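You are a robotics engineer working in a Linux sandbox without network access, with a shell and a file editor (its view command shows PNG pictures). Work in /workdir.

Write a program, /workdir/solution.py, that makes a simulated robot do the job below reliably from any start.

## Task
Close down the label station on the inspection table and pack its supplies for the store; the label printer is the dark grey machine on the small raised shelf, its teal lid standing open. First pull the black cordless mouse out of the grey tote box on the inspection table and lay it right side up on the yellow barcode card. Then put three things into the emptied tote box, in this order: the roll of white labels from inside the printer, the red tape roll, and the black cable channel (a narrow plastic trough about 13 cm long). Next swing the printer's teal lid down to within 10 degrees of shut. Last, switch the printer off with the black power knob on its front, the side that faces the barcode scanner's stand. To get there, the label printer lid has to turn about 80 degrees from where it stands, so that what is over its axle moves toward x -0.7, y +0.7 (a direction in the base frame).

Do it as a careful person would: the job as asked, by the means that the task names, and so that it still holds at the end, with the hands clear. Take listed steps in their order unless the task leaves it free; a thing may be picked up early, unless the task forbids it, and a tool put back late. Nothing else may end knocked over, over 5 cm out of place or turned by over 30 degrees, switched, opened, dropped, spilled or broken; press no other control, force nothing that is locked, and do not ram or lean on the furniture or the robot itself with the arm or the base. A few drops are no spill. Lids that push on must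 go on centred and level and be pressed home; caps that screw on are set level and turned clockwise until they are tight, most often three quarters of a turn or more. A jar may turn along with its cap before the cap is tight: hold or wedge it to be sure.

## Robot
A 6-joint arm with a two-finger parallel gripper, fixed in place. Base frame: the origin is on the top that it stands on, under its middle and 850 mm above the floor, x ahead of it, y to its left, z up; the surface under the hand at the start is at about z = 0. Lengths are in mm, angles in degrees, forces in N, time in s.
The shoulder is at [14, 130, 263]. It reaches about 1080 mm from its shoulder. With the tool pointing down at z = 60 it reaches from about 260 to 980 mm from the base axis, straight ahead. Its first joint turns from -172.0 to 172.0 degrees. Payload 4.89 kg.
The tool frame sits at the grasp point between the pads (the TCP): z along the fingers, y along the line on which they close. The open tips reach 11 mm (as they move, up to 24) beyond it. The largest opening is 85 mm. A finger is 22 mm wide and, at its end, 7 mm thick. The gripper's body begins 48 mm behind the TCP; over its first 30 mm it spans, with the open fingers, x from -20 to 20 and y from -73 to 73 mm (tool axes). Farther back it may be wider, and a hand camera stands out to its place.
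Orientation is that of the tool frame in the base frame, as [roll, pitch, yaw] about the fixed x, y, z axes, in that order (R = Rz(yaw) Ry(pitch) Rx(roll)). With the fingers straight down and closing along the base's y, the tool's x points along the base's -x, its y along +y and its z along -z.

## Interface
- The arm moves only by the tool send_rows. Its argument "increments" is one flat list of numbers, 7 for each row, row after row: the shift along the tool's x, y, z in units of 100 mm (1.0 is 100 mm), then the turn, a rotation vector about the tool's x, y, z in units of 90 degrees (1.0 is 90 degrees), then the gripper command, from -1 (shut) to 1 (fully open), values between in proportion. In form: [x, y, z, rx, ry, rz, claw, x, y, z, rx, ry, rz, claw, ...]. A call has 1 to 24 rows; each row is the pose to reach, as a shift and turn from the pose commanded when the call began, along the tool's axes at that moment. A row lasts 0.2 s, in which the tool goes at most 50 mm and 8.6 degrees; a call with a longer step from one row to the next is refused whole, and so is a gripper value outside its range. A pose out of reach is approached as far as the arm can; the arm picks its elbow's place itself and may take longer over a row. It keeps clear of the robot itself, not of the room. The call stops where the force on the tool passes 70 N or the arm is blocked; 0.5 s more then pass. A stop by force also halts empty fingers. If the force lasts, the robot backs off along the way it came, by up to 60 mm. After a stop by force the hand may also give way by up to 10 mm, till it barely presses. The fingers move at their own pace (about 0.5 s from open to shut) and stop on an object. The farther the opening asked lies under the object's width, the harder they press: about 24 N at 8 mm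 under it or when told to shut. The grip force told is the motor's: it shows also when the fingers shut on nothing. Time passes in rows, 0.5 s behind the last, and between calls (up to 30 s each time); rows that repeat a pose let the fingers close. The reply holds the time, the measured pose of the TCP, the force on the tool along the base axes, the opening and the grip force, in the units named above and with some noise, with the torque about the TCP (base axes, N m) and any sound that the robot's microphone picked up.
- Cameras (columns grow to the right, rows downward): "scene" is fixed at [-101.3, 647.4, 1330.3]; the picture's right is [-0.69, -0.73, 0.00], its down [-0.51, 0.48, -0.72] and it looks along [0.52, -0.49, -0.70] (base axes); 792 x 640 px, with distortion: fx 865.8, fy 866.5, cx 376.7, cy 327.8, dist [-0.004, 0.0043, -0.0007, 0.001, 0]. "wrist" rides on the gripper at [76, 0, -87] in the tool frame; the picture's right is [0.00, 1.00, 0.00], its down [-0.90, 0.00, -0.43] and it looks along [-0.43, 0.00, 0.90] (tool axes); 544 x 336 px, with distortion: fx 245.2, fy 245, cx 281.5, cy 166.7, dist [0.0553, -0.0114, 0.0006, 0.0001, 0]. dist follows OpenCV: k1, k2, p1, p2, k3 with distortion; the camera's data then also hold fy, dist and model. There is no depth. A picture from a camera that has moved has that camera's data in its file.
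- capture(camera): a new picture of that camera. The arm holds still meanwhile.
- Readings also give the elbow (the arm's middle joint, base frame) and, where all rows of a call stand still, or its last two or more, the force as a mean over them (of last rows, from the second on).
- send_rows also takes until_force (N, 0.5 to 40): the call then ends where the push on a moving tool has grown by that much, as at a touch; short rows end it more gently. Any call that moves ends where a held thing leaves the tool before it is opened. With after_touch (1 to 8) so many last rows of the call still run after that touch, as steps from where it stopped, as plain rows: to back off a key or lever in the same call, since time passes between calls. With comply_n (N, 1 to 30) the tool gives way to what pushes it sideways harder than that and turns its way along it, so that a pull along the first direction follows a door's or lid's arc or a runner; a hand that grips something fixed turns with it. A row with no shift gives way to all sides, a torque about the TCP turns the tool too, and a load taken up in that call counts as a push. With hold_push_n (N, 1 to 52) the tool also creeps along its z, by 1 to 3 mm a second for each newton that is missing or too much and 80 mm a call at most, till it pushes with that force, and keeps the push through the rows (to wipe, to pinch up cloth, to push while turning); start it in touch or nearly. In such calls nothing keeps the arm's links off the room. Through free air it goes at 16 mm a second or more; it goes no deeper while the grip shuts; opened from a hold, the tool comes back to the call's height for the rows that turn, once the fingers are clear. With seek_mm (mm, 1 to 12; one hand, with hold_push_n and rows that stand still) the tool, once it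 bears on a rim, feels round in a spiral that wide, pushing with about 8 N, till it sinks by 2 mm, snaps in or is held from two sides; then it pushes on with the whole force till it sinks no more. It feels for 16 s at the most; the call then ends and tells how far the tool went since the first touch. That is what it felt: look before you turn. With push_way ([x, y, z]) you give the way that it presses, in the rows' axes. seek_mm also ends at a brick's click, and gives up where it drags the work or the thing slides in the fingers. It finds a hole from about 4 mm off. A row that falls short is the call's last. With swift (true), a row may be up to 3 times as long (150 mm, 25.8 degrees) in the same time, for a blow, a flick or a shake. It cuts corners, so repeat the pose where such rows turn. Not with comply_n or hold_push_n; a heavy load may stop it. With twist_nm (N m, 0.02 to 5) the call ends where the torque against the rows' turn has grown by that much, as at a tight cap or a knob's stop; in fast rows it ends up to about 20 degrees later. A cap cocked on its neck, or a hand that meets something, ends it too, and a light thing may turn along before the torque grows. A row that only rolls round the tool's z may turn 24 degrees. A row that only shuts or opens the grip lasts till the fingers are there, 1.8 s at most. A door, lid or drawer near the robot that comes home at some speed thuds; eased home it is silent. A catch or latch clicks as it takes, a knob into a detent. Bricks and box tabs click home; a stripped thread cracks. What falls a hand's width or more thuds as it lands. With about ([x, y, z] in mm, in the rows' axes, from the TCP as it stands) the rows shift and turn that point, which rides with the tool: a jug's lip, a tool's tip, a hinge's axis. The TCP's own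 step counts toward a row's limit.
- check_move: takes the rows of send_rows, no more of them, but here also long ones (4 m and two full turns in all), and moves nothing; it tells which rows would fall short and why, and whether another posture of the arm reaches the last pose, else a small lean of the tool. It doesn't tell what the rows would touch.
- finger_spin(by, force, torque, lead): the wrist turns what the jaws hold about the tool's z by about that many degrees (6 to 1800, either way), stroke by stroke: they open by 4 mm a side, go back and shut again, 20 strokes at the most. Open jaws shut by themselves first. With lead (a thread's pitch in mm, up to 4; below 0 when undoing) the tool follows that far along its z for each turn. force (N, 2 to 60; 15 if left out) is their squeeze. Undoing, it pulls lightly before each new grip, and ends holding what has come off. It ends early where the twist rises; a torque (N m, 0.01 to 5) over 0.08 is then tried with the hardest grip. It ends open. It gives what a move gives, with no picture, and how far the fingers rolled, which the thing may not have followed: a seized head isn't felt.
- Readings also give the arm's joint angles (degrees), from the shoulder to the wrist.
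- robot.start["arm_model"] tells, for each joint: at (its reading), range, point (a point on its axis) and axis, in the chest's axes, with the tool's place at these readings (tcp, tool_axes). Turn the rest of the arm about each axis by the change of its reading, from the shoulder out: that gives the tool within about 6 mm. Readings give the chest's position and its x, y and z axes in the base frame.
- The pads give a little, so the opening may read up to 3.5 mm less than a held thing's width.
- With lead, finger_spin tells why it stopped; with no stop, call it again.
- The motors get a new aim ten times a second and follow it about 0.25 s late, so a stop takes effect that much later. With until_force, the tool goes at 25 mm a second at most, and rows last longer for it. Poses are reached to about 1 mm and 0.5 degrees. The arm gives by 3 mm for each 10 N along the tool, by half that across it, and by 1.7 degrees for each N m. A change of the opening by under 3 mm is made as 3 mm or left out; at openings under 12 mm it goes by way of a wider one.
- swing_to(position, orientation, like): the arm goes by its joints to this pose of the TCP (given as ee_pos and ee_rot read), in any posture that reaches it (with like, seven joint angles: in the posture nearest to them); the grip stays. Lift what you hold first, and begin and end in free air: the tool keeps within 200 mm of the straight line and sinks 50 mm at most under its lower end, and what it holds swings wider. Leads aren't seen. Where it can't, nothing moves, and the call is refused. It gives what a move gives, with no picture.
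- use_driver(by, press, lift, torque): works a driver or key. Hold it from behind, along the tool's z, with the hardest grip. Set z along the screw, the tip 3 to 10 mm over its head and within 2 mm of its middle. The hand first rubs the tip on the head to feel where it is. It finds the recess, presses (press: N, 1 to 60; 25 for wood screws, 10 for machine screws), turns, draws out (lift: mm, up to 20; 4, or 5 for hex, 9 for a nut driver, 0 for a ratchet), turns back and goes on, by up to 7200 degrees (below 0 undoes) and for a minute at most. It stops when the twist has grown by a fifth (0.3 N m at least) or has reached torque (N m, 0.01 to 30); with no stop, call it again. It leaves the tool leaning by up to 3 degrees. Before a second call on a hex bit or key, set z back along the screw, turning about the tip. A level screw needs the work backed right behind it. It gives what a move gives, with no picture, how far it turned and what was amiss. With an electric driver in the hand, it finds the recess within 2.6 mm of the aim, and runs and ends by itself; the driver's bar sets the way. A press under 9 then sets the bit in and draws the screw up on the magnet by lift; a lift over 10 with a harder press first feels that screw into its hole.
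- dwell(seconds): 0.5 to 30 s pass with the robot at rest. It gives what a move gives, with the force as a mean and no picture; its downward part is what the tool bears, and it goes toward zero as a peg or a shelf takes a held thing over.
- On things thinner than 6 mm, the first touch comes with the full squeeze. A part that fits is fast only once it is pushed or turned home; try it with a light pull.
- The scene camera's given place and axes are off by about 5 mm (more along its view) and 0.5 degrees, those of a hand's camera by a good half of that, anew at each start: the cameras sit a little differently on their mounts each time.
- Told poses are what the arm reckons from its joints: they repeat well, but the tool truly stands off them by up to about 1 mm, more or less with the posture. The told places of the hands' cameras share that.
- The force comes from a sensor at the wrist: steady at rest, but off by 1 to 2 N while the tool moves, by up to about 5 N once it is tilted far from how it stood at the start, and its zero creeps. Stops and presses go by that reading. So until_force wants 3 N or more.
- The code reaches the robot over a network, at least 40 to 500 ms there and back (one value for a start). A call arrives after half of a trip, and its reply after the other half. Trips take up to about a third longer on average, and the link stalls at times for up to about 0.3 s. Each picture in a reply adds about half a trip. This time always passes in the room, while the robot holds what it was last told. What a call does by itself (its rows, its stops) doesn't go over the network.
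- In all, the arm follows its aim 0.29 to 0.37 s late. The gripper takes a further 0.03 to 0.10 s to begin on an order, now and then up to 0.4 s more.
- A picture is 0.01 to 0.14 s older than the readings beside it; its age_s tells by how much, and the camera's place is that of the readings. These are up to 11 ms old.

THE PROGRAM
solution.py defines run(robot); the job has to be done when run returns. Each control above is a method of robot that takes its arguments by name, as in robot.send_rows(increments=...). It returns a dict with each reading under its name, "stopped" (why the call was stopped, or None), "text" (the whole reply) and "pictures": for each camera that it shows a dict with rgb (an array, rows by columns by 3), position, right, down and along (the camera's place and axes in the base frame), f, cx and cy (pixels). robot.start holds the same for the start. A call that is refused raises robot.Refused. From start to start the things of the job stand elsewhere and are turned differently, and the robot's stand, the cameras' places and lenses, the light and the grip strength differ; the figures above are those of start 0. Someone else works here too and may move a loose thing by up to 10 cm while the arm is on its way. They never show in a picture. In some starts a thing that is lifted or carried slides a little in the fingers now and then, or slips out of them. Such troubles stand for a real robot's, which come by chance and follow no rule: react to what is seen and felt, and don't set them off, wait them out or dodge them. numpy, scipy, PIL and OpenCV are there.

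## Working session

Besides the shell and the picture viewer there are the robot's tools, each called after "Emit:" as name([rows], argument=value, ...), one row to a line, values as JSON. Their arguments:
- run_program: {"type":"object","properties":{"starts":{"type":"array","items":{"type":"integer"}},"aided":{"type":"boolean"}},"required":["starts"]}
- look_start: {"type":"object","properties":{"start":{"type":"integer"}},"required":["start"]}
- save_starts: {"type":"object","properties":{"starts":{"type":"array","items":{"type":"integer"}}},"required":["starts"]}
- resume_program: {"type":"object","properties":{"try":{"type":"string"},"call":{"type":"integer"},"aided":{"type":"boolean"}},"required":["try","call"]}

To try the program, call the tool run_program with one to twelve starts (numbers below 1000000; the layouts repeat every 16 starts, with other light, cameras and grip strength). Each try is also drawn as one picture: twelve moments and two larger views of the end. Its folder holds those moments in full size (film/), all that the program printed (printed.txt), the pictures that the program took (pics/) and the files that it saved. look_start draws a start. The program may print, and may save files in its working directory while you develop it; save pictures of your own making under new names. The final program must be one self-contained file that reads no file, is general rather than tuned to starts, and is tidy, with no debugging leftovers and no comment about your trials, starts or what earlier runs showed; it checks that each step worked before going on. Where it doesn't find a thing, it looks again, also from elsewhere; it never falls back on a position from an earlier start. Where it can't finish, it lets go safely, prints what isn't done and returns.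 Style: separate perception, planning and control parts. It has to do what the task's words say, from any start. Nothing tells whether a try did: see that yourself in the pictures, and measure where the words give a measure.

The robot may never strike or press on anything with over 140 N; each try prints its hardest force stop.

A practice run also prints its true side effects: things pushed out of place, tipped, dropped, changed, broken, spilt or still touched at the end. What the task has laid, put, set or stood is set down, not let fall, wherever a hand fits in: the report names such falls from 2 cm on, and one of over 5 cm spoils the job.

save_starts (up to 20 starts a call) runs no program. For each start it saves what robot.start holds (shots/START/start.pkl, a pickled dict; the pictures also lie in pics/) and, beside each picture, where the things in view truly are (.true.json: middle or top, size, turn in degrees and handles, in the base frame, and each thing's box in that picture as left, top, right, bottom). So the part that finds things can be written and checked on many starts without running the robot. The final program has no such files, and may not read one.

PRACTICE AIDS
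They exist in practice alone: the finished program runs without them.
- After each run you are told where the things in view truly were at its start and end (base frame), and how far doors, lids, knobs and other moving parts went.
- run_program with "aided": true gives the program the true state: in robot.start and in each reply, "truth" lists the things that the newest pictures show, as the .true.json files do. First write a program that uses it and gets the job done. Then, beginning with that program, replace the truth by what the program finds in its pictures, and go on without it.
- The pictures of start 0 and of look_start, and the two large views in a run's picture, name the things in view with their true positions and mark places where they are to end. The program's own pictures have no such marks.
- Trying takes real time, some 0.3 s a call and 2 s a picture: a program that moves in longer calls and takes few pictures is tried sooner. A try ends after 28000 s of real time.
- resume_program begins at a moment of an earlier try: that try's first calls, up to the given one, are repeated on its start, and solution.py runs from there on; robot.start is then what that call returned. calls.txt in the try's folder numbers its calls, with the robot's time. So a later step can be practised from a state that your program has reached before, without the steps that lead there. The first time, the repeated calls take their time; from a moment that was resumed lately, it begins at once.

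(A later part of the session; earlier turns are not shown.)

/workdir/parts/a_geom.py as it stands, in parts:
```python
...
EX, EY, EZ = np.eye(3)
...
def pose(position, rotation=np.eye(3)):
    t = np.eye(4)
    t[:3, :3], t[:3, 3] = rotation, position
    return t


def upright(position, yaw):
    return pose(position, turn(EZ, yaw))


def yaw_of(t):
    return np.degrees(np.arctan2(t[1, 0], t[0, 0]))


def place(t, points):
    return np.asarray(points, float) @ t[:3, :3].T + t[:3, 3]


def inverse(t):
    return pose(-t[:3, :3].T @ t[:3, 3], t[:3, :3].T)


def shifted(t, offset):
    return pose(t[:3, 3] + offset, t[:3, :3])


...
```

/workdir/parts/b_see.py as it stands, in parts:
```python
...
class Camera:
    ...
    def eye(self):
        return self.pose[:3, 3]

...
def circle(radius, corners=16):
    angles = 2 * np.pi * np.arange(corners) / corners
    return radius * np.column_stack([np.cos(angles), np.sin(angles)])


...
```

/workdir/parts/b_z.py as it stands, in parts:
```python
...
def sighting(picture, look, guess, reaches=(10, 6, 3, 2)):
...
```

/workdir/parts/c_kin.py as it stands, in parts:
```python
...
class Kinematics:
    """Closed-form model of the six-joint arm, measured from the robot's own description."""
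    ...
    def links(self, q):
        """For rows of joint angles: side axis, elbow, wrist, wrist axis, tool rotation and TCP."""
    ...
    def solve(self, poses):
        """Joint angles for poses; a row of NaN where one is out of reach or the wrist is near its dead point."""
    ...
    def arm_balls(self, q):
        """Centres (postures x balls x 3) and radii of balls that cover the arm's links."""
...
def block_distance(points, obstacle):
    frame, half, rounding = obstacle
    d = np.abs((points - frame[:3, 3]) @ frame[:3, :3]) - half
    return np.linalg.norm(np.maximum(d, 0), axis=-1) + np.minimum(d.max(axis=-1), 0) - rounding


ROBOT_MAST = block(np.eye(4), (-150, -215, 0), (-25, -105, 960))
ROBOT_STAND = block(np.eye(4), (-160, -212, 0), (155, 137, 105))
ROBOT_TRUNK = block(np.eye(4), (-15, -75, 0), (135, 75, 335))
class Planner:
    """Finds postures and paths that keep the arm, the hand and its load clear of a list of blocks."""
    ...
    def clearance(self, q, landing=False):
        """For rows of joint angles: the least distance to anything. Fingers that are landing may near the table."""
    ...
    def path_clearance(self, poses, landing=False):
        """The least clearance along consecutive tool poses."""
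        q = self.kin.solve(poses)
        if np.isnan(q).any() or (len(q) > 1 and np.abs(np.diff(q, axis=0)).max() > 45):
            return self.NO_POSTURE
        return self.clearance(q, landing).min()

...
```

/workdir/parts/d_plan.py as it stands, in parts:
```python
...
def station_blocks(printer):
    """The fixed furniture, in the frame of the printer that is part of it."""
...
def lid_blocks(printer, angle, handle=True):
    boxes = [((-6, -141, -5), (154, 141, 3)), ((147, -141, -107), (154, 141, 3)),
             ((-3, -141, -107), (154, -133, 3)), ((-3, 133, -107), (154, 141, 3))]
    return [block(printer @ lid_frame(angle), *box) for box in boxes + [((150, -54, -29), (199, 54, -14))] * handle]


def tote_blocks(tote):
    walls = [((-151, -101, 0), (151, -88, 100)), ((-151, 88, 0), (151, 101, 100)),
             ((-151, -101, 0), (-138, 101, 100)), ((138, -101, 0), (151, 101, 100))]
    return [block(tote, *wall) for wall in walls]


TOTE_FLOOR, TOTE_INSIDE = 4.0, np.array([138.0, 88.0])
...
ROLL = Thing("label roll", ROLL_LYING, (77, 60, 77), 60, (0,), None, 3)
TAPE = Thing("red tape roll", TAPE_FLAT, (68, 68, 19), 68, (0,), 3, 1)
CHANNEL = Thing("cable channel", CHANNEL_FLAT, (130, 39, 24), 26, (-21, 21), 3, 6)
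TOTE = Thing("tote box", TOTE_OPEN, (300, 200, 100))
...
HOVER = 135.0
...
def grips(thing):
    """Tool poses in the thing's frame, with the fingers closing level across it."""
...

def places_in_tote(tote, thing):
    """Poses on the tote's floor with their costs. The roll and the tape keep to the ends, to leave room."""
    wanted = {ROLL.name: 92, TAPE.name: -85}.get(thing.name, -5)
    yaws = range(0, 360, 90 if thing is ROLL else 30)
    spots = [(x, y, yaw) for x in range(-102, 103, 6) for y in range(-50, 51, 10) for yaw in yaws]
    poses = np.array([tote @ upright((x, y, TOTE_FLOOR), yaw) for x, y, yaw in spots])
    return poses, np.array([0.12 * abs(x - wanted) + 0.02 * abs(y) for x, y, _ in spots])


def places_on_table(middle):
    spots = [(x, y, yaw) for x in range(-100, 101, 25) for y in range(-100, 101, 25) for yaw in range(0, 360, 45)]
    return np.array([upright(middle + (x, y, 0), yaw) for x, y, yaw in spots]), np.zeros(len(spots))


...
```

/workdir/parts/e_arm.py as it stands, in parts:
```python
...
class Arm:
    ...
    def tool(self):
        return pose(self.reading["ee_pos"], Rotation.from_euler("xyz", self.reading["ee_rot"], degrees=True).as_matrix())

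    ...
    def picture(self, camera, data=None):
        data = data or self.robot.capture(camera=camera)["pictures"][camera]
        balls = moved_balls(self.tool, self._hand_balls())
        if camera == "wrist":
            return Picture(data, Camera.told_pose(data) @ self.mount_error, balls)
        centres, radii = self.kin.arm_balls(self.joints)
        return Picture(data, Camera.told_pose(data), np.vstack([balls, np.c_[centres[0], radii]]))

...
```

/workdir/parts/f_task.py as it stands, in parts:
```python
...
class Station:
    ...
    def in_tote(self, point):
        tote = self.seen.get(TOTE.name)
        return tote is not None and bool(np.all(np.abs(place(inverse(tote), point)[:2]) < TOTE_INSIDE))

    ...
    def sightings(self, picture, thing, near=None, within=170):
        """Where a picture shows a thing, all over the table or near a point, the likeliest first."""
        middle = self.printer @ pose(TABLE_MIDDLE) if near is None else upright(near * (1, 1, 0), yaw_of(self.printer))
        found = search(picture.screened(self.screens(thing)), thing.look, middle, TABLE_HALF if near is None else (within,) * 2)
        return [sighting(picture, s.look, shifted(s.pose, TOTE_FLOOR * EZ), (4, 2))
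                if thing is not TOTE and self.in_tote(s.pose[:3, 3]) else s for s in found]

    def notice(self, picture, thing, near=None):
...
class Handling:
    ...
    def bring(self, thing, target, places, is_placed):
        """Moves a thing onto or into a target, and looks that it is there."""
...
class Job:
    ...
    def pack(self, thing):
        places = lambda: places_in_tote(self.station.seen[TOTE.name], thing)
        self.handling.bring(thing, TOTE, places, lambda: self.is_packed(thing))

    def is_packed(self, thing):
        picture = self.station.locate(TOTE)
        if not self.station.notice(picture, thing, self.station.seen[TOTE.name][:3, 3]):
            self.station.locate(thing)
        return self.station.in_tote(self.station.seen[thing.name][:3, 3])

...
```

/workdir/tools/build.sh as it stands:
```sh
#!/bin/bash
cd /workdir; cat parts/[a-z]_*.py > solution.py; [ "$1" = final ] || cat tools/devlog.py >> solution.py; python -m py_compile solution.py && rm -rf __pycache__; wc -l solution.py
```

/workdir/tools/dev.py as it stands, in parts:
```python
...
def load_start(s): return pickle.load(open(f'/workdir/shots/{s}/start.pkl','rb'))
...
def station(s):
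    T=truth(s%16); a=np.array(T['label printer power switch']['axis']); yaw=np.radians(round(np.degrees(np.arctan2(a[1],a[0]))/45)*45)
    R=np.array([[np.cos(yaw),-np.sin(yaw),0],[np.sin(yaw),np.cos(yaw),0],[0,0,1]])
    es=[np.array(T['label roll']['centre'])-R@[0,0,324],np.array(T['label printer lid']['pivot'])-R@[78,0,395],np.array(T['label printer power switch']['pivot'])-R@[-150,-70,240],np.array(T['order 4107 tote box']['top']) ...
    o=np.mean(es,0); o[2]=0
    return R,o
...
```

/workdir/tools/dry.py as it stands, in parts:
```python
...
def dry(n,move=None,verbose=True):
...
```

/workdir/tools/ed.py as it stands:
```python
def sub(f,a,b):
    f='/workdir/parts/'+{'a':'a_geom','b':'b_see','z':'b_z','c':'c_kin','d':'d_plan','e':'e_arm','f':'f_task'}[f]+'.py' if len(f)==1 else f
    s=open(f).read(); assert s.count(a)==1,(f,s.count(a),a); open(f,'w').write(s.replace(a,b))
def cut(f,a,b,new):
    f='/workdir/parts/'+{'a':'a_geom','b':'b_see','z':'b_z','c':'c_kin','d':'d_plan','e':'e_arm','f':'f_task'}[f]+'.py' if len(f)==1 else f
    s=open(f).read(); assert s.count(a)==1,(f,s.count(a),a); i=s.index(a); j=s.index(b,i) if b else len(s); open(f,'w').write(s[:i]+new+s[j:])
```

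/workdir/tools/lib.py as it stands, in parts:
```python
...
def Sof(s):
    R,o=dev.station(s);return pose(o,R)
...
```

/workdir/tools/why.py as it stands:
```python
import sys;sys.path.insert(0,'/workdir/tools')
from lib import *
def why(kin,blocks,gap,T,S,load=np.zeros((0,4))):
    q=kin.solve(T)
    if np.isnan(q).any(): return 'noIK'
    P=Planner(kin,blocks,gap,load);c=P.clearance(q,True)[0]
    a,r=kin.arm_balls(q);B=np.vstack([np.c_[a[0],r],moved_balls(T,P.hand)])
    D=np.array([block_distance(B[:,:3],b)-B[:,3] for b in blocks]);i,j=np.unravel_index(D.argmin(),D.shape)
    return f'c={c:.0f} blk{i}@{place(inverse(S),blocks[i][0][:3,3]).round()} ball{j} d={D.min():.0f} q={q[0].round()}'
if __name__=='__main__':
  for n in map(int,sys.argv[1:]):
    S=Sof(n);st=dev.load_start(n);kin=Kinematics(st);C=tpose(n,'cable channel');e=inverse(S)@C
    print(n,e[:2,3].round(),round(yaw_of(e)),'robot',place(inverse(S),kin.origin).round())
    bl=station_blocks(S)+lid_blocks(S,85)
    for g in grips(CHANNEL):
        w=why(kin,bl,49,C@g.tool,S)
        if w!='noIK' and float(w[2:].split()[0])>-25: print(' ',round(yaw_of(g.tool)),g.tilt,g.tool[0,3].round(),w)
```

```bash
cd /workdir; cat > /tmp/w7.py <<'E'
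import sys;sys.path.insert(0,'/workdir/tools')
from why import *
n=7;S=Sof(n);st=dev.load_start(n);kin=Kinematics(st)
tote=S@pose((-260,-285,0));print('robot',place(inverse(S),kin.origin).round(),'tote base',tote[:3,3].round(),yaw_of(tote))
bl=station_blocks(S)+lid_blocks(S,85)+tote_blocks(tote)
for x in (-84,-66,-30,0):
  for yaw in range(0,360,60):
    o=[]
    for g in grips(TAPE):
        if abs(yaw_of(g.tool))>179 and g.tilt in(0,10,-10,20,-20):
            T=tote@upright((x,0,4),yaw)@g.tool;q=kin.solve(T);P=Planner(kin,bl,80)
            h=shifted(T,HOVER*EZ)
            o.append(f"t{g.tilt}:{P.clearance(q,True)[0]:.0f}/{P.path_clearance([h]):.0f}")
    print(x,yaw,*o,kin.solve(tote@upright((x,0,4),yaw)@grips(TAPE)[0].tool).round())
E
python /tmp/w7.py
```

```text
robot [-500. -665.  263.] tote base [300. 380.   0.] 0.0
-84 0 t0:5/61 t10:11/62 t-10:6/62 t20:11/62 t-20:-9/62 [[ 49.  26. 139. 165.  90.  49.]]
-84 60 t0:-15/46 t10:-8/49 t-10:-18/46 t20:-4/49 t-20:-23/31 [[ 49.  26. 139. 165.  90. -11.]]
-84 120 t0:-15/46 t10:-18/46 t-10:-14/49 t20:-22/47 t-20:-23/49 [[ 49.  26. 139. 165.  90. -71.]]
-84 180 t0:-2/61 t10:-14/62 t-10:11/62 t20:-9/62 t-20:11/62 [[  49.   26.  139.  165.   90. -131.]]
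-84 240 t0:-15/46 t10:-18/46 t-10:-14/49 t20:-22/31 t-20:-1000/-1000 [[ 49.  26. 139. 165.  90. 169.]]
-84 300 t0:-15/46 t10:-8/49 t-10:-18/46 t20:-4/49 t-20:-23/47 [[ 49.  26. 139. 165.  90. 109.]]
-66 0 t0:-0/61 t10:11/62 t-10:-5/62 t20:11/62 t-20:3/62 [[ 47.  27. 138. 164.  90.  47.]]
-66 60 t0:3/53 t10:10/56 t-10:-14/54 t20:1/58 t-20:-23/37 [[ 47.  27. 138. 164.  90. -13.]]
-66 120 t0:3/53 t10:-4/54 t-10:-14/56 t20:-11/54 t-20:-23/58 [[ 47.  27. 138. 164.  90. -73.]]
-66 180 t0:11/61 t10:-2/62 t-10:11/62 t20:-16/62 t-20:11/62 [[  47.   27.  138.  164.   90. -133.]]
-66 240 t0:3/53 t10:-4/54 t-10:-14/46 t20:-11/37 t-20:-23/28 [[ 47.  27. 138. 164.  90. 167.]]
-66 300 t0:3/53 t10:10/56 t-10:-14/54 t20:1/58 t-20:-23/54 [[ 47.  27. 138. 164.  90. 107.]]
-30 0 t0:11/61 t10:11/57 t-10:-11/62 t20:11/49 t-20:-27/62 [[ 43.  27. 135. 163.  90.  43.]]
-30 60 t0:5/73 t10:17/60 t-10:-14/73 t20:1/43 t-20:-23/53 [[ 43.  27. 135. 163.  90. -17.]]
-30 120 t0:5/64 t10:17/56 t-10:-14/71 t20:1/49 t-20:-23/74 [[ 43.  27. 135. 163.  90. -77.]]
-30 180 t0:11/61 t10:11/62 t-10:11/57 t20:11/62 t-20:11/49 [[  43.   27.  135.  163.   90. -137.]]
-30 240 t0:5/48 t10:17/72 t-10:-14/27 t20:1/53 t-20:-23/5 [[ 43.  27. 135. 163.  90. 163.]]
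-30 300 t0:5/64 t10:17/71 t-10:-14/56 t20:1/74 t-20:-23/49 [[ 43.  27. 135. 163.  90. 103.]]
0 0 t0:11/44 t10:11/39 t-10:11/49 t20:11/35 t-20:3/54 [[ 40.  28. 133. 161.  90.  40.]]
0 60 t0:5/64 t10:17/48 t-10:-14/73 t20:1/32 t-20:-23/68 [[ 40.  28. 133. 161.  90. -20.]]
0 120 t0:5/63 t10:17/54 t-10:-14/70 t20:1/45 t-20:-23/74 [[ 40.  28. 133. 161.  90. -80.]]
0 180 t0:11/44 t10:11/49 t-10:11/39 t20:11/54 t-20:3/35 [[  40.   28.  133.  161.   90. -140.]]
0 240 t0:5/45 t10:17/66 t-10:-14/25 t20:1/68 t-20:-23/4 [[ 40.  28. 133. 161.  90. 160.]]
0 300 t0:5/63 t10:17/70 t-10:-14/54 t20:1/74 t-20:-23/45 [[ 40.  28. 133. 161.  90. 100.]]
```

```bash
cd /workdir; cat > /tmp/w7.py <<'E'
import sys;sys.path.insert(0,'/workdir/tools')
from why import *
def parts(kin,P,q):
    q=np.atleast_2d(q)
    *_, rotation, tcp = kin.links(q)
    arm, ar = kin.arm_balls(q)
    c = np.concatenate([arm, tcp[:, None] + P.hand[:, :3] @ rotation.transpose(0, 2, 1)], axis=1)[0]
    r=np.r_[ar,P.hand[:,3]];o={}
    for nm,(b,f) in dict(mast=(ROBOT_MAST,0),stand=(ROBOT_STAND,7),trunk=(ROBOT_TRUNK,17)).items():
        d=block_distance(c[f:],b)-r[f:];o[nm]=(round(d.min()),int(d.argmin()+f))
    for i,b in enumerate(P.blocks):
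        d=block_distance(c,b)-r;o[f'b{i}']=(round(d.min()),int(d.argmin()))
    for nm,l,f,al in (('upper',slice(0, 7), 19, 0), ('fore',slice(11, 19), 36, 25)):
        d=np.linalg.norm(c[l,None]-c[None,f:],axis=2)-r[l,None]-r[f:]+al;o[nm]=(round(d.min()),int(d.min(0).argmin()+f))
    return sorted(o.items(),key=lambda k:k[1])[:3]
if __name__=='__main__':
  n=7;S=Sof(n);st=dev.load_start(n);kin=Kinematics(st);print(kin.limits.tolist())
  tote=S@pose((-260,-285,0))
  bl=station_blocks(S)+lid_blocks(S,85)+tote_blocks(tote)
  for x in (-84,-30,10):
   for yaw in range(0,360,90):
    for g in grips(CHANNEL):
        if abs(yaw_of(g.tool))>179 and g.tilt in(0,10,-10) and g.tool[0,3]>0:
            T=tote@upright((x,0,4),yaw)@g.tool;q=kin.solve(T);P=Planner(kin,bl,38)
            print(x,yaw,g.tilt,q[0].round(),parts(kin,P,q) if not np.isnan(q).any() else None)
E
python /tmp/w7.py
```

```text
[[-166.0, 166.0], [-91.0, 108.0], [14.0, 160.0], [-62.0, 269.0], [18.0, 157.0], [-171.0, 171.0]]
-84 0 0 [ 46.  26. 138. 163.  90.  46.] [('b25', (5, 38)), ('b23', (19, 47)), ('b24', (19, 51))]
-84 0 10 [ 42.  25. 134. 152.  83.  42.] [('b23', (19, 47)), ('b24', (19, 51)), ('b25', (21, 38))]
-84 0 -10 [ 51.  27. 140. 174.  98.  51.] [('b25', (-4, 38)), ('b23', (19, 47)), ('b24', (19, 51))]
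-84 90 0 [ 51.  26. 136. 162.  90. -39.] [('b25', (-12, 51)), ('b24', (11, 41)), ('b23', (16, 38))]
-84 90 10 [ 54.  27. 129. 148.  96. -35.] [('b25', (-12, 51)), ('b24', (-7, 41)), ('b23', (41, 38))]
-84 90 -10 [ 46.  27. 142. 177.  83. -43.] [('b25', (-12, 51)), ('b23', (-7, 38)), ('b24', (30, 41))]
-84 180 0 [  51.   25.  140.  165.   90. -129.] [('b25', (-1, 41)), ('b24', (19, 47)), ('b23', (19, 51))]
-84 180 10 [  57.   27.  142.  174.   98. -124.] [('b25', (-8, 36)), ('b24', (19, 47)), ('b23', (19, 51))]
-84 180 -10 [  46.   24.  137.  154.   83. -134.] [('b25', (8, 41)), ('b24', (19, 47)), ('b23', (19, 51))]
-84 270 0 [ 46.  24. 142. 166.  90. 136.] [('b25', (-12, 47)), ('b23', (11, 41)), ('b24', (16, 38))]
-84 270 10 [ 41.  25. 148. 180.  82. 132.] [('b25', (-12, 47)), ('b23', (-7, 41)), ('b24', (41, 38))]
-84 270 -10 [ 51.  24. 135. 152.  96. 141.] [('b25', (-12, 47)), ('b24', (-7, 38)), ('b23', (30, 41))]
-30 0 0 [ 41.  27. 133. 161.  90.  41.] [('b23', (19, 47)), ('b24', (19, 51)), ('b25', (32, 38))]
-30 0 10 [ 37.  27. 129. 148.  84.  37.] [('b23', (19, 47)), ('b24', (19, 51)), ('b25', (57, 38))]
-30 0 -10 [ 45.  29. 137. 173.  97.  45.] [('b25', (9, 38)), ('b23', (19, 47)), ('b24', (19, 51))]
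-30 90 0 [ 45.  28. 132. 160.  90. -45.] [('b24', (11, 41)), ('b23', (16, 38)), ('b25', (39, 51))]
-30 90 10 [ 49.  29. 126. 147.  97. -41.] [('b24', (-7, 41)), ('b25', (39, 51)), ('b4', (40, 32))]
-30 90 -10 [ 41.  28. 138. 173.  82. -49.] [('b23', (-7, 38)), ('b24', (30, 41)), ('b25', (39, 51))]
-30 180 0 [  45.   26.  137.  163.   90. -135.] [('b24', (19, 47)), ('b23', (19, 51)), ('b25', (30, 41))]
-30 180 10 [  50.   28.  139.  174.   98. -131.] [('b25', (12, 41)), ('b24', (19, 47)), ('b23', (19, 51))]
-30 180 -10 [  41.   25.  133.  151.   83. -140.] [('b24', (19, 47)), ('b23', (19, 51)), ('b25', (49, 41))]
-30 270 0 [ 41.  25. 138. 164.  90. 131.] [('b23', (11, 41)), ('b24', (16, 38)), ('b25', (39, 47))]
-30 270 10 [ 35.  26. 144. 176.  82. 126.] [('b23', (-7, 41)), ('b25', (39, 47)), ('b24', (41, 38))]
-30 270 -10 [ 45.  26. 132. 151.  97. 136.] [('b24', (-7, 38)), ('b23', (30, 41)), ('b25', (39, 47))]
10 0 0 [ 38.  29. 130. 159.  90.  38.] [('b23', (19, 47)), ('b24', (19, 51)), ('b26', (49, 41))]
10 0 10 [ 35.  29. 125. 146.  84.  34.] [('b23', (19, 47)), ('b24', (19, 51)), ('b26', (32, 41))]
10 0 -10 [ 42.  30. 134. 171.  97.  41.] [('b23', (19, 47)), ('b24', (19, 51)), ('b25', (48, 38))]
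10 90 0 [ 42.  29. 129. 158.  90. -48.] [('b24', (11, 41)), ('b23', (16, 38)), ('b4', (45, 39))]
10 90 10 [ 45.  30. 122. 146.  97. -44.] [('b24', (-7, 41)), ('b4', (16, 32)), ('b23', (41, 38))]
10 90 -10 [ 37.  29. 135. 170.  82. -53.] [('b23', (-7, 38)), ('b24', (30, 41)), ('b4', (59, 39))]
10 180 0 [  41.   27.  134.  161.   90. -139.] [('b24', (19, 47)), ('b23', (19, 51)), ('b26', (50, 38))]
10 180 10 [  46.   29.  137.  173.   97. -135.] [('b24', (19, 47)), ('b23', (19, 51)), ('b25', (52, 40))]
10 180 -10 [  38.   27.  129.  148.   84. -143.] [('b24', (19, 47)), ('b23', (19, 51)), ('b26', (28, 38))]
10 270 0 [ 37.  27. 135. 161.  90. 127.] [('b23', (11, 41)), ('b24', (16, 38)), ('b4', (53, 38))]
10 270 10 [ 32.  27. 140. 173.  82. 122.] [('b23', (-7, 41)), ('b24', (41, 38)), ('b4', (59, 38))]
10 270 -10 [ 42.  28. 128. 150.  97. 132.] [('b24', (-7, 38)), ('b23', (30, 41)), ('b4', (55, 31))]
```

```bash
cd /workdir; python - <<'E'
import sys;sys.path.insert(0,'tools')
from ed import *
cut('d','def places_in_tote(tote, thing):','def places_on_table','''def places_in_tote(tote, thing, tape=None):
    """Poses in the tote with their costs. The roll and the tape keep to the ends, to leave room between them.

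    Should that room not do, the tape, if it is given, serves as a shelf.
    """
    wanted, weight = {ROLL.name: (92, 0.3), TAPE.name: (-85, 0.3)}.get(thing.name, (-5, 0.12))
    yaws = range(0, 360, 90 if thing is ROLL else 30)
    spots = [(x, y, yaw) for x in range(-102, 103, 6) for y in range(-50, 51, 10) for yaw in yaws]
    poses = [tote @ upright((x, y, TOTE_FLOOR), yaw) for x, y, yaw in spots]
    costs = [weight * abs(x - wanted) + 0.02 * abs(y) for x, y, _ in spots]
    if tape is not None:
        shelf = shifted(tape, (TAPE.size[2] + thing.margin + 6) * EZ)
        poses += [shelf @ upright((x, y, 0), yaw) for x, y in [(0, 0), *circle(9, 8)] for yaw in range(0, 360, 15)]
    return np.array(poses), np.r_[costs, [20.0] * (len(poses) - len(costs))]


''')
sub('f','''        places = lambda: places_in_tote(self.station.seen[TOTE.name], thing)
        self.handling.bring(thing, TOTE, places, lambda: self.is_packed(thing))
''','''        seen = self.station.seen

        def places():
            return places_in_tote(seen[TOTE.name], thing, seen.get(TAPE.name) if thing is CHANNEL else None)

        self.handling.bring(thing, TOTE, places, lambda: self.is_packed(thing))
''')
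sub('f','''        return [sighting(picture, s.look, shifted(s.pose, TOTE_FLOOR * EZ), (4, 2))
                if thing is not TOTE and self.in_tote(s.pose[:3, 3]) else s for s in found]
''','''        return [self.seated_in_tote(picture, thing, s) if thing is not TOTE and self.in_tote(s.pose[:3, 3]) else s
                for s in found]

    def seated_in_tote(self, picture, thing, s):
        """A sighting fitted anew at the height of the tote's floor, or of the tape if it lies over that."""
        tape = self.seen.get(TAPE.name) if thing is CHANNEL else None
        on_tape = tape is not None and np.linalg.norm(tape[:2, 3] - s.pose[:2, 3]) < 32
        height = TOTE_FLOOR + on_tape * TAPE.size[2]
        toward_eye = (picture.eye - s.pose[:3, 3]) / (picture.eye[2] - s.pose[2, 3])
        return sighting(picture, s.look, shifted(s.pose, (height - s.pose[2, 3]) * toward_eye), (4, 2))
''')
E
tools/build.sh; export OMP_NUM_THREADS=1; (python tools/dry.py 7 > /tmp/d0.txt 2>&1 &) ; cat > /tmp/d7.py <<'E'
import sys;sys.path.insert(0,'/workdir/tools')
import dry,lib
f=lib.places_in_tote
def g(tote,thing,tape=None):
    p,c=f(tote,thing,tape)
    if thing is lib.TAPE: c=c+3*abs(lib.place(lib.inverse(tote),p[:,:3,3])[:,0]+48)
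    return p,c
lib.__dict__['places_in_tote']=g
dry.dry(7)
E
python /tmp/d7.py; sleep 10; cat /tmp/d0.txt
```

```text
1680 solution.py
7 mouse t10 l0 c2>(0,-0,-0)c19 | roll>(84,0,180)c19 | red t t0 l0 c0>(-48,0,30)c15 | cable t0 l0 c5>(-40,5,-60)c8 [18, 14, 3, 14, 14, 10, 13, 38] 122 309 42s
```

```bash
sleep 15; cat /tmp/d0.txt
```

```text
7 mouse t10 l0 c2>(0,-0,-0)c19 | roll>(84,0,180)c19 | red t t10 l0 c1>(-84,-10,-60)c14 | cable t10 l0 c7>(-6,10,-60)c10 [18, 14, 3, 14, 15, 10, 13, 38] 128 322 62s
```

Emit:
run_program(starts=[39,40,43,45])

```text
start 39: the program ran to its end; ended at 481 s after 148 calls; force stops 0; side effects: none; picture: runs/013_start39/film.png
truly, at the start (base frame, mm): cordless mouse middle [300.0, 380.0, 21.0], turned 180.0 degrees; route card middle [513.0, 123.0, 0.0], turned 30.0 degrees; label roll middle [560.0, 665.0, 324.0], turned -90.0 degrees; order 4107 tote box top [300.0, 380.0, 4.0], turned 180.0 degrees; tape roll middle [654.0, 314.0, 10.0], turned -76.0 degrees; cable channel middle [837.0, 467.0, 12.0], turned -87.0 degrees; label printer lid middle [597.0, 665.0, 493.0], turned to 85.0 degrees (shut 0.0, open 85.0); label printer power switch middle [398.0, 595.0, 240.0], turned to 90.0 degrees (shut 0.0, open 90.0)
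truly, at the end (base frame, mm): cordless mouse middle [514.0, 123.0, 18.0], turned 120.0 degrees; route card middle [513.0, 123.0, 0.0], turned 30.0 degrees; label roll middle [387.0, 378.0, 44.0], turned -91.0 degrees; order 4107 tote box top [300.0, 380.0, 4.0], turned 180.0 degrees; tape roll middle [217.0, 370.0, 14.0], turned -136.0 degrees; cable channel middle [306.0, 380.0, 16.0], turned 120.0 degrees; label printer lid middle [537.0, 665.0, 362.0], turned to -0.0 degrees (shut 0.0, open 85.0); label printer power switch middle [398.0, 595.0, 240.0], turned to 0.0 degrees (shut 0.0, open 90.0); label printer print button middle [403.0, 575.0, 315.0], slid to -0.0 (shut 0.0, open 5.0); tote box middle [300.0, 380.0, 50.0], turned 180.0 degrees; barcode scanner middle [108.0, 714.0, 194.0], turned -125.0 degrees; grey holder clamp middle [326.0, 202.0, 41.0], turned to 0.0 degrees (shut 0.0, open 90.0); harness connector middle [162.0, 190.0, 11.0], turned 107.0 degrees
truly, parts that move: label printer lid turns from 0 (shut) to 85 (open) degrees: 85 at the start, -0 to 85 on the way, -0 at the end; label printer power switch turns from 0 (shut) to 90 (open) degrees: 90 at the start, 0 to 90 on the way, 0 at the end; label printer print button slides from 0 (shut) to 5 (open) mm: -0 at the start, -0 to -0 on the way, -0 at the end; grey holder clamp turns from 0 (shut) to 90 (open) degrees: 0 at the start, 0 to 0 on the way, 0 at the end; blue holder clamp turns from 0 (shut) to 90 (open) degrees: 0 at the start, 0 to 0 on the way, 0 at the end; scanner trigger slides from 0 (shut) to 5 (open) mm: -0 at the start, -0 to -0 on the way, -0 at the end
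The label station is closed down.
[] calls 148 wall 983 cpu 80

start 40: the program ran to its end; ended at 423 s after 134 calls; force stops 0; side effects: none; picture: runs/013_start40/film.png
truly, at the start (base frame, mm): cordless mouse middle [445.0, 21.0, 21.0], turned 135.0 degrees; route card middle [347.0, -211.0, 0.0], turned -17.0 degrees; label roll middle [831.0, 39.0, 324.0], turned -135.0 degrees; order 4107 tote box top [445.0, 21.0, 4.0], turned 135.0 degrees; tape roll middle [728.0, -265.0, 10.0], turned 101.0 degrees; cable channel middle [826.0, -170.0, 12.0], turned 179.0 degrees; label printer lid middle [856.0, 13.0, 493.0], turned to 85.0 degrees (shut 0.0, open 85.0); label printer power switch middle [667.0, 104.0, 240.0], turned to 90.0 degrees (shut 0.0, open 90.0)
truly, at the end (base frame, mm): cordless mouse middle [358.0, -221.0, 18.0], turned -77.0 degrees; route card middle [347.0, -211.0, 0.0], turned -17.0 degrees; label roll middle [504.0, -39.0, 43.0], turned -135.0 degrees; order 4107 tote box top [445.0, 21.0, 4.0], turned 135.0 degrees; tape roll middle [393.0, 88.0, 14.0], turned 136.0 degrees; cable channel middle [453.0, 29.0, 16.0], turned -105.0 degrees; label printer lid middle [814.0, 56.0, 362.0], turned to -0.0 degrees (shut 0.0, open 85.0); label printer power switch middle [667.0, 104.0, 240.0], turned to -0.0 degrees (shut 0.0, open 90.0); label printer print button middle [656.0, 86.0, 315.0], slid to -0.0 (shut 0.0, open 5.0); tote box middle [445.0, 21.0, 50.0], turned 135.0 degrees; grey holder clamp middle [338.0, -123.0, 41.0], turned to 0.0 degrees (shut 0.0, open 90.0); barcode scanner middle [546.0, 394.0, 194.0], turned -170.0 degrees; harness connector middle [214.0, -16.0, 11.0], turned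 62.0 degrees
truly, parts that move: label printer lid turns from 0 (shut) to 85 (open) degrees: 85 at the start, -0 to 85 on the way, -0 at the end; label printer power switch turns from 0 (shut) to 90 (open) degrees: 90 at the start, -0 to 90 on the way, -0 at the end; label printer print button slides from 0 (shut) to 5 (open) mm: -0 at the start, -0 to -0 on the way, -0 at the end; grey holder clamp turns from 0 (shut) to 90 (open) degrees: 0 at the start, 0 to 0 on the way, 0 at the end; blue holder clamp turns from 0 (shut) to 90 (open) degrees: 0 at the start, 0 to 0 on the way, 0 at the end; scanner trigger slides from 0 (shut) to 5 (open) mm: -0 at the start, -0 to -0 on the way, -0 at the end
The label station is closed down.
[] calls 134 wall 881 cpu 64

start 43: the program ran to its end; ended at 94 s after 39 calls; force stops 0; side effects: none; picture: runs/013_start43/film.png
truly, at the start (base frame, mm): cordless mouse middle [300.0, 380.0, 21.0], turned 180.0 degrees; route card middle [342.0, 111.0, 0.0], turned -9.0 degrees; label roll middle [560.0, 665.0, 324.0], turned -90.0 degrees; order 4107 tote box top [300.0, 380.0, 4.0], turned 180.0 degrees; tape roll middle [402.0, 193.0, 10.0], turned 4.0 degrees; cable channel middle [757.0, 398.0, 12.0], turned -106.0 degrees; label printer lid middle [597.0, 665.0, 493.0], turned to 85.0 degrees (shut 0.0, open 85.0); label printer power switch middle [398.0, 595.0, 240.0], turned to 90.0 degrees (shut 0.0, open 90.0)
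truly, at the end (base frame, mm): cordless mouse middle [391.0, 351.0, 21.0], turned 173.0 degrees; route card middle [342.0, 111.0, 0.0], turned -9.0 degrees; label roll middle [560.0, 665.0, 324.0], turned -90.0 degrees; order 4107 tote box top [309.0, 380.0, 4.0], turned 180.0 degrees; tape roll middle [402.0, 193.0, 10.0], turned 4.0 degrees; cable channel middle [757.0, 398.0, 12.0], turned -106.0 degrees; label printer lid middle [597.0, 665.0, 493.0], turned to 85.0 degrees (shut 0.0, open 85.0); label printer power switch middle [398.0, 595.0, 240.0], turned to 90.0 degrees (shut 0.0, open 90.0); label printer print button middle [403.0, 575.0, 315.0], slid to -0.0 (shut 0.0, open 5.0); tote box middle [309.0, 380.0, 50.0], turned 180.0 degrees; barcode scanner middle [108.0, 714.0, 194.0], turned -125.0 degrees; grey holder clamp middle [326.0, 202.0, 41.0], turned to 0.0 degrees (shut 0.0, open 90.0); harness connector middle [162.0, 190.0, 11.0], turned 107.0 degrees
truly, parts that move: label printer lid turns from 0 (shut) to 85 (open) degrees: 85 at the start, 85 to 85 on the way, 85 at the end; label printer power switch turns from 0 (shut) to 90 (open) degrees: 90 at the start, 90 to 90 on the way, 90 at the end; label printer print button slides from 0 (shut) to 5 (open) mm: -0 at the start, -0 to -0 on the way, -0 at the end; grey holder clamp turns from 0 (shut) to 90 (open) degrees: 0 at the start, 0 to 0 on the way, 0 at the end
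Stopped, as the mouse could not be brought to the barcode card (the hand has no room to take it). Not done: lay the mouse on the card; put the label roll into the tote; put the red tape into the tote; put the cable channel into the tote; shut the printer's lid; switch the printer off.
[] calls 39 wall 191 cpu 14

start 45: the program ran to its end; ended at 274 s after 97 calls; force stops 0; side effects: none; picture: runs/013_start45/film.png
truly, at the start (base frame, mm): cordless mouse middle [445.0, -50.0, 21.0], turned 135.0 degrees; route card middle [565.0, -407.0, 0.0], turned 105.0 degrees; label roll middle [831.0, -32.0, 324.0], turned -135.0 degrees; order 4107 tote box top [445.0, -50.0, 4.0], turned 135.0 degrees; tape roll middle [680.0, -162.0, 10.0], turned -59.0 degrees; cable channel middle [856.0, -250.0, 12.0], turned -169.0 degrees; label printer lid middle [856.0, -57.0, 493.0], turned to 85.0 degrees (shut 0.0, open 85.0); label printer power switch middle [667.0, 33.0, 240.0], turned to 90.0 degrees (shut 0.0, open 90.0)
truly, at the end (base frame, mm): cordless mouse middle [566.0, -407.0, 18.0], turned -165.0 degrees; route card middle [565.0, -407.0, 0.0], turned 105.0 degrees; label roll middle [505.0, -110.0, 44.0], turned -133.0 degrees; order 4107 tote box top [445.0, -50.0, 4.0], turned 135.0 degrees; tape roll middle [772.0, -143.0, 10.0], turned -60.0 degrees; cable channel middle [856.0, -250.0, 12.0], turned -169.0 degrees; label printer lid middle [856.0, -57.0, 493.0], turned to 85.0 degrees (shut 0.0, open 85.0); label printer power switch middle [667.0, 33.0, 240.0], turned to 90.0 degrees (shut 0.0, open 90.0); label printer print button middle [656.0, 16.0, 315.0], slid to -0.0 (shut 0.0, open 5.0); tote box middle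 [445.0, -50.0, 50.0], turned 135.0 degrees; grey holder clamp middle [338.0, -194.0, 41.0], turned to 0.0 degrees (shut 0.0, open 90.0); harness connector middle [214.0, -86.0, 11.0], turned 62.0 degrees; barcode scanner middle [546.0, 323.0, 194.0], turned -170.0 degrees
truly, parts that move: label printer lid turns from 0 (shut) to 85 (open) degrees: 85 at the start, 85 to 85 on the way, 85 at the end; label printer power switch turns from 0 (shut) to 90 (open) degrees: 90 at the start, 90 to 90 on the way, 90 at the end; label printer print button slides from 0 (shut) to 5 (open) mm: -0 at the start, -0 to -0 on the way, -0 at the end; grey holder clamp turns from 0 (shut) to 90 (open) degrees: 0 at the start, 0 to 0 on the way, 0 at the end; blue holder clamp turns from 0 (shut) to 90 (open) degrees: 0 at the start, 0 to 0 on the way, 0 at the end
Stopped, as the red tape roll could not be brought to the tote box (the hand has no room to take it). Not done: put the red tape into the tote; put the cable channel into the tote; shut the printer's lid; switch the printer off.
[] calls 97 wall 604 cpu 40
```

```bash
cd /workdir; cut -c1-210 runs/013_start43/log.txt | tail -45; echo; cut -c1-210 runs/013_start45/log.txt | tail -32
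```

```text
[15] sightings barcode card (-217.7,-554.1,0.0|171,t0)1.00/0.8 (-210.0,-543.7,0.0|147,t0)0.72/0.8 (-213.7,-530.2,0.0|-9,t0)0.40/0.7 0.2s
[15] sightings cable channel (-124.3,-746.0,0.0|42,t0)0.36/0.6 (-51.4,-688.4,0.0|35,t0)0.21/1.0 (87.6,-576.9,0.0|32,t0)0.18/0.9 0.1s
[16] _send t=48 n=3  (-210.3,-512.1,223.6|-103,t22) err=0.0 F=[-0.9, -0.2, -0.9] gap=82.0   0.0s
[16] plan_pick mouse tilt 10 cost 2.3 (-259.8,-283.2,27.7|-90,t10) 0.9s
[17] _send t=52 n=9  (-258.3,-283.7,163.0|-90,t10) err=1.6 F=[0.4, -1.6, -0.5] gap=82.0   0.0s
[18] picture wrist eye (-257.6,-348.2,258.8|180,t16) 0.0s
[18] still_there tote box True q=(0.86, np.float64(0.75), array([0.5, 0. ])) 0.0s
[18] sightings mouse (-260.1,-285.2,4.0|90,t0)1.00/1.0 (-260.0,-238.7,4.0|90,t0)0.51/0.8 (-260.1,-335.1,4.0|90,t0)0.52/0.8 0.2s
[18] clutter 0 0.0s
[18] plan_pick mouse tilt 10 cost 1.7 (-260.1,-283.4,27.7|-90,t10) 0.9s
[19] _send t=55 n=3  (-260.2,-283.1,163.0|-90,t10) err=0.5 F=[-0.2, -0.5, -0.6] gap=82.0   0.0s
[20] _send t=62 n=24 {'until_force': 8} (-260.0,-283.2,27.8|-90,t10) err=0.3 F=[0.1, -0.1, -1.2] gap=82.0   0.0s
[21] _send t=64 n=3  (-259.8,-282.4,29.0|-90,t10) err=1.5 F=[-0.2, -1.3, 4.5] gap=0.0   0.0s
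[22] _send t=66 n=3  (-259.7,-282.4,29.0|-90,t10) err=0.1 F=[-0.5, -0.3, -0.9] gap=82.4   0.0s
[23] _send t=70 n=15  (-260.6,-283.8,160.7|-90,t10) err=2.1 F=[-0.7, 0.1, -1.0] gap=82.4   0.0s
[24] _send t=74 n=11  (-293.0,-257.8,227.7|-43,t21) err=0.9 F=[0.0, 0.1, -1.3] gap=82.4   0.0s
[25] picture wrist eye (-260.0,-286.5,334.3|-133,t4) 0.0s
[25] sightings mouse (-168.3,-313.8,4.0|84,t0)0.76/1.0 (-140.9,-292.2,4.0|173,t0)0.66/0.7 (-146.1,-343.7,4.0|173,t0)0.52/0.6 0.4s
[25] sightings cable channel (-394.7,-259.6,4.0|78,t0)0.43/0.7 (-329.7,-377.1,0.0|-2,t0)0.47/0.5 (-333.9,-196.3,0.0|7,t0)0.41/0.5 0.3s
[26] _send t=77 n=5  (-201.3,-286.1,226.4|-43,t22) err=0.7 F=[-0.6, 0.2, -1.0] gap=82.4   0.0s
[27] picture wrist eye (-168.2,-313.5,333.8|-133,t4) 0.0s
[27] sightings mouse (-168.4,-313.8,4.0|84,t0)1.00/1.0 (-146.7,-342.6,4.0|174,t0)0.80/0.7 (-141.8,-294.5,4.0|170,t0)0.32/0.8 0.2s
[27] sightings cable channel (-403.8,-229.9,0.0|89,t0)0.92/0.3 (-328.0,-188.8,0.0|10,t0)0.66/0.4 (-351.6,-201.9,4.0|18,t0)0.30/0.4 0.1s
[28] _send t=80 n=3  (-202.2,-285.8,227.5|-44,t22) err=0.8 F=[-0.2, 0.2, -1.0] gap=82.4   0.0s
[29] picture wrist eye (-170.0,-314.7,334.4|-133,t4) 0.0s
[29] sightings mouse (-168.6,-314.1,4.0|84,t0)1.00/1.0 (-147.0,-342.6,4.0|176,t0)0.85/0.6 (-141.8,-294.9,4.0|172,t0)0.35/0.7 0.3s
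[29] sightings cable channel (-404.1,-241.9,0.0|89,t0)0.92/0.3 (-324.5,-199.4,4.0|11,t0)0.30/0.6 (-404.3,-265.9,0.0|89,t0)0.41/0.3 0.2s
[30] _send t=82 n=3  (-201.6,-287.0,226.3|-43,t22) err=0.9 F=[0.5, -0.3, -0.8] gap=82.4   0.0s
[31] picture wrist eye (-169.0,-315.6,333.5|-133,t4) 0.0s
[31] sightings mouse (-168.5,-314.0,4.0|84,t0)1.00/1.0 (-146.8,-342.0,4.0|177,t0)0.67/0.7 (-141.7,-295.1,4.0|172,t0)0.35/0.8 0.3s
[31] sightings cable channel (-404.2,-258.1,0.0|89,t0)0.95/0.3 (-404.1,-235.9,0.0|90,t0)0.93/0.3 (-326.1,-190.6,0.0|16,t0)0.60/0.4 0.2s
[32] _send t=85 n=3  (-202.3,-286.1,227.5|-43,t22) err=0.7 F=[0.1, -0.6, -0.8] gap=82.4   0.0s
[33] picture wrist eye (-169.5,-314.4,334.6|-133,t4) 0.0s
[33] sightings mouse (-168.5,-313.9,4.0|84,t0)1.00/1.0 (-146.7,-341.2,4.0|177,t0)0.66/0.7 (-141.8,-294.7,4.0|173,t0)0.46/0.7 0.3s
[33] sightings cable channel (-404.1,-259.9,0.0|90,t0)0.97/0.3 (-404.0,-235.9,0.0|89,t0)0.91/0.3 (-347.9,-189.1,0.0|7,t0)0.60/0.4 0.2s
[34] _send t=88 n=3  (-201.2,-286.4,227.4|-44,t21) err=0.8 F=[-0.6, -0.4, -1.5] gap=82.4   0.0s
[35] picture wrist eye (-168.0,-315.4,334.1|-133,t5) 0.0s
[35] sightings mouse (-168.6,-314.0,4.0|84,t0)1.00/1.0 (-146.9,-341.3,4.0|179,t0)0.65/0.7 (-141.8,-294.9,4.0|172,t0)0.28/0.8 0.3s
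[35] sightings cable channel (-401.5,-257.1,0.0|76,t0)0.80/0.4 (-403.9,-235.9,0.0|89,t0)0.94/0.3 (-327.2,-195.8,0.0|12,t0)0.35/0.5 0.1s
[36] _send t=90 n=3  (-202.5,-285.6,226.2|-43,t22) err=1.2 F=[-0.4, -0.4, -0.5] gap=82.4   0.0s
[37] picture wrist eye (-169.3,-313.4,333.4|-133,t4) 0.0s
[37] sightings mouse (-168.4,-313.8,4.0|84,t0)1.00/1.0 (-146.6,-341.5,4.0|177,t0)0.61/0.7 (-141.6,-294.7,4.0|172,t0)0.36/0.8 0.3s
[37] sightings cable channel (-403.9,-258.0,0.0|89,t0)0.95/0.3 (-403.6,-235.9,0.0|89,t0)0.95/0.3 (-352.6,-198.9,4.0|18,t0)0.62/0.4 0.2s
[38] _send t=93 n=6  (-293.7,-258.2,343.2|-43,t22) err=1.0 F=[0.5, 0.2, -1.4] gap=82.4   0.0s
[39] picture wrist eye (-261.2,-286.7,450.1|-133,t4) 0.0s

[79] picture wrist eye (37.2,-315.1,266.8|8,t34) 0.0s
[79] sightings red tape roll (37.2,-120.5,0.0|1,t0)1.00/1.0 (37.8,-120.3,0.0|76,t0)1.00/1.0 (37.0,-120.4,0.0|10,t0)1.00/1.0 0.1s
[80] _send t=238 n=11  (-238.0,-316.9,307.7|122,t21) err=1.3 F=[0.7, -0.2, 0.6] gap=85.1   0.0s
[81] picture wrist eye (-260.1,-283.2,419.9|32,t4) 0.0s
[81] sightings tote box (-259.7,-284.8,0.0|-0,t0)0.98/1.0 (-265.8,-293.6,0.0|175,t0)0.77/1.0 (-251.4,-275.6,0.0|9,t0)0.71/0.9 1.2s
[81] sightings red tape roll  0.0s
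[82] _send t=243 n=11  (44.0,-276.7,154.7|107,t59) err=1.1 F=[0.4, -0.3, 0.7] gap=85.1   0.0s
[83] picture wrist eye (36.2,-313.8,267.5|8,t34) 0.0s
[83] sightings red tape roll (37.2,-120.3,0.0|-1,t0)1.00/1.0 (37.7,-120.2,0.0|61,t0)1.00/1.0 (37.0,-120.2,0.0|35,t0)1.00/1.0 0.1s
[84] _send t=247 n=11  (-237.1,-318.1,307.5|122,t22) err=1.0 F=[0.5, -0.4, 0.6] gap=85.1   0.0s
[85] picture wrist eye (-259.1,-285.0,420.1|32,t4) 0.0s
[85] sightings tote box (-259.9,-284.8,0.0|0,t0)0.98/1.0 (-268.6,-293.9,0.0|175,t0)0.76/1.0 (-270.6,-284.8,0.0|0,t0)0.69/1.0 1.2s
[85] sightings red tape roll  0.0s
[86] _send t=252 n=11  (44.1,-276.0,155.3|108,t59) err=0.9 F=[0.3, 0.3, 0.7] gap=85.1   0.0s
[87] picture wrist eye (35.7,-313.9,267.6|8,t34) 0.0s
[87] sightings red tape roll (37.0,-120.6,0.0|1,t0)1.00/1.0 (38.2,-120.4,0.0|51,t0)1.00/1.0 (36.9,-120.5,0.0|10,t0)1.00/1.0 0.1s
[88] _send t=256 n=11  (-238.0,-317.1,307.6|122,t21) err=0.9 F=[0.1, -0.2, 0.7] gap=85.1   0.0s
[89] picture wrist eye (-259.7,-282.8,419.8|32,t4) 0.0s
[89] sightings tote box (-259.7,-284.8,0.0|-0,t0)0.98/1.0 (-252.0,-276.4,0.0|9,t0)0.72/0.9 (-270.3,-284.7,0.0|180,t0)0.69/1.0 1.2s
[89] sightings red tape roll  0.0s
[90] _send t=261 n=11  (44.6,-276.8,154.8|107,t59) err=0.9 F=[0.1, -0.1, 1.1] gap=85.1   0.0s
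[91] picture wrist eye (36.7,-314.4,267.6|8,t34) 0.0s
[91] sightings red tape roll (37.0,-120.6,0.0|0,t0)1.00/1.0 (37.0,-120.6,0.0|-9,t0)1.00/1.0 (36.9,-120.6,0.0|6,t0)1.00/1.0 0.1s
[92] _send t=265 n=11  (-237.7,-317.8,307.6|122,t21) err=0.3 F=[0.1, -0.8, 0.2] gap=85.1   0.0s
[93] picture wrist eye (-259.4,-284.3,419.8|32,t4) 0.0s
[93] sightings tote box (-259.9,-284.7,0.0|0,t0)0.97/1.0 (-270.6,-284.7,0.0|0,t0)0.69/1.0 (-267.1,-295.8,0.0|174,t0)0.68/1.0 1.3s
[93] sightings red tape roll  0.0s
[94] _send t=270 n=11  (44.7,-276.2,154.4|108,t59) err=0.4 F=[0.0, 0.3, 0.8] gap=85.1   0.0s
[95] picture wrist eye (36.7,-314.3,267.4|8,t34) 0.0s
[95] sightings red tape roll (37.1,-120.3,0.0|3,t0)1.00/1.0 (38.1,-120.2,0.0|35,t0)1.00/1.0 (37.0,-120.2,0.0|14,t0)1.00/1.0 0.1s
[96] _send t=274 n=12  (-237.7,-316.8,338.7|122,t21) err=1.4 F=[0.6, -0.6, 0.7] gap=85.1   0.0s
[97] picture wrist eye (-259.4,-283.2,450.9|32,t4) 0.0s
```

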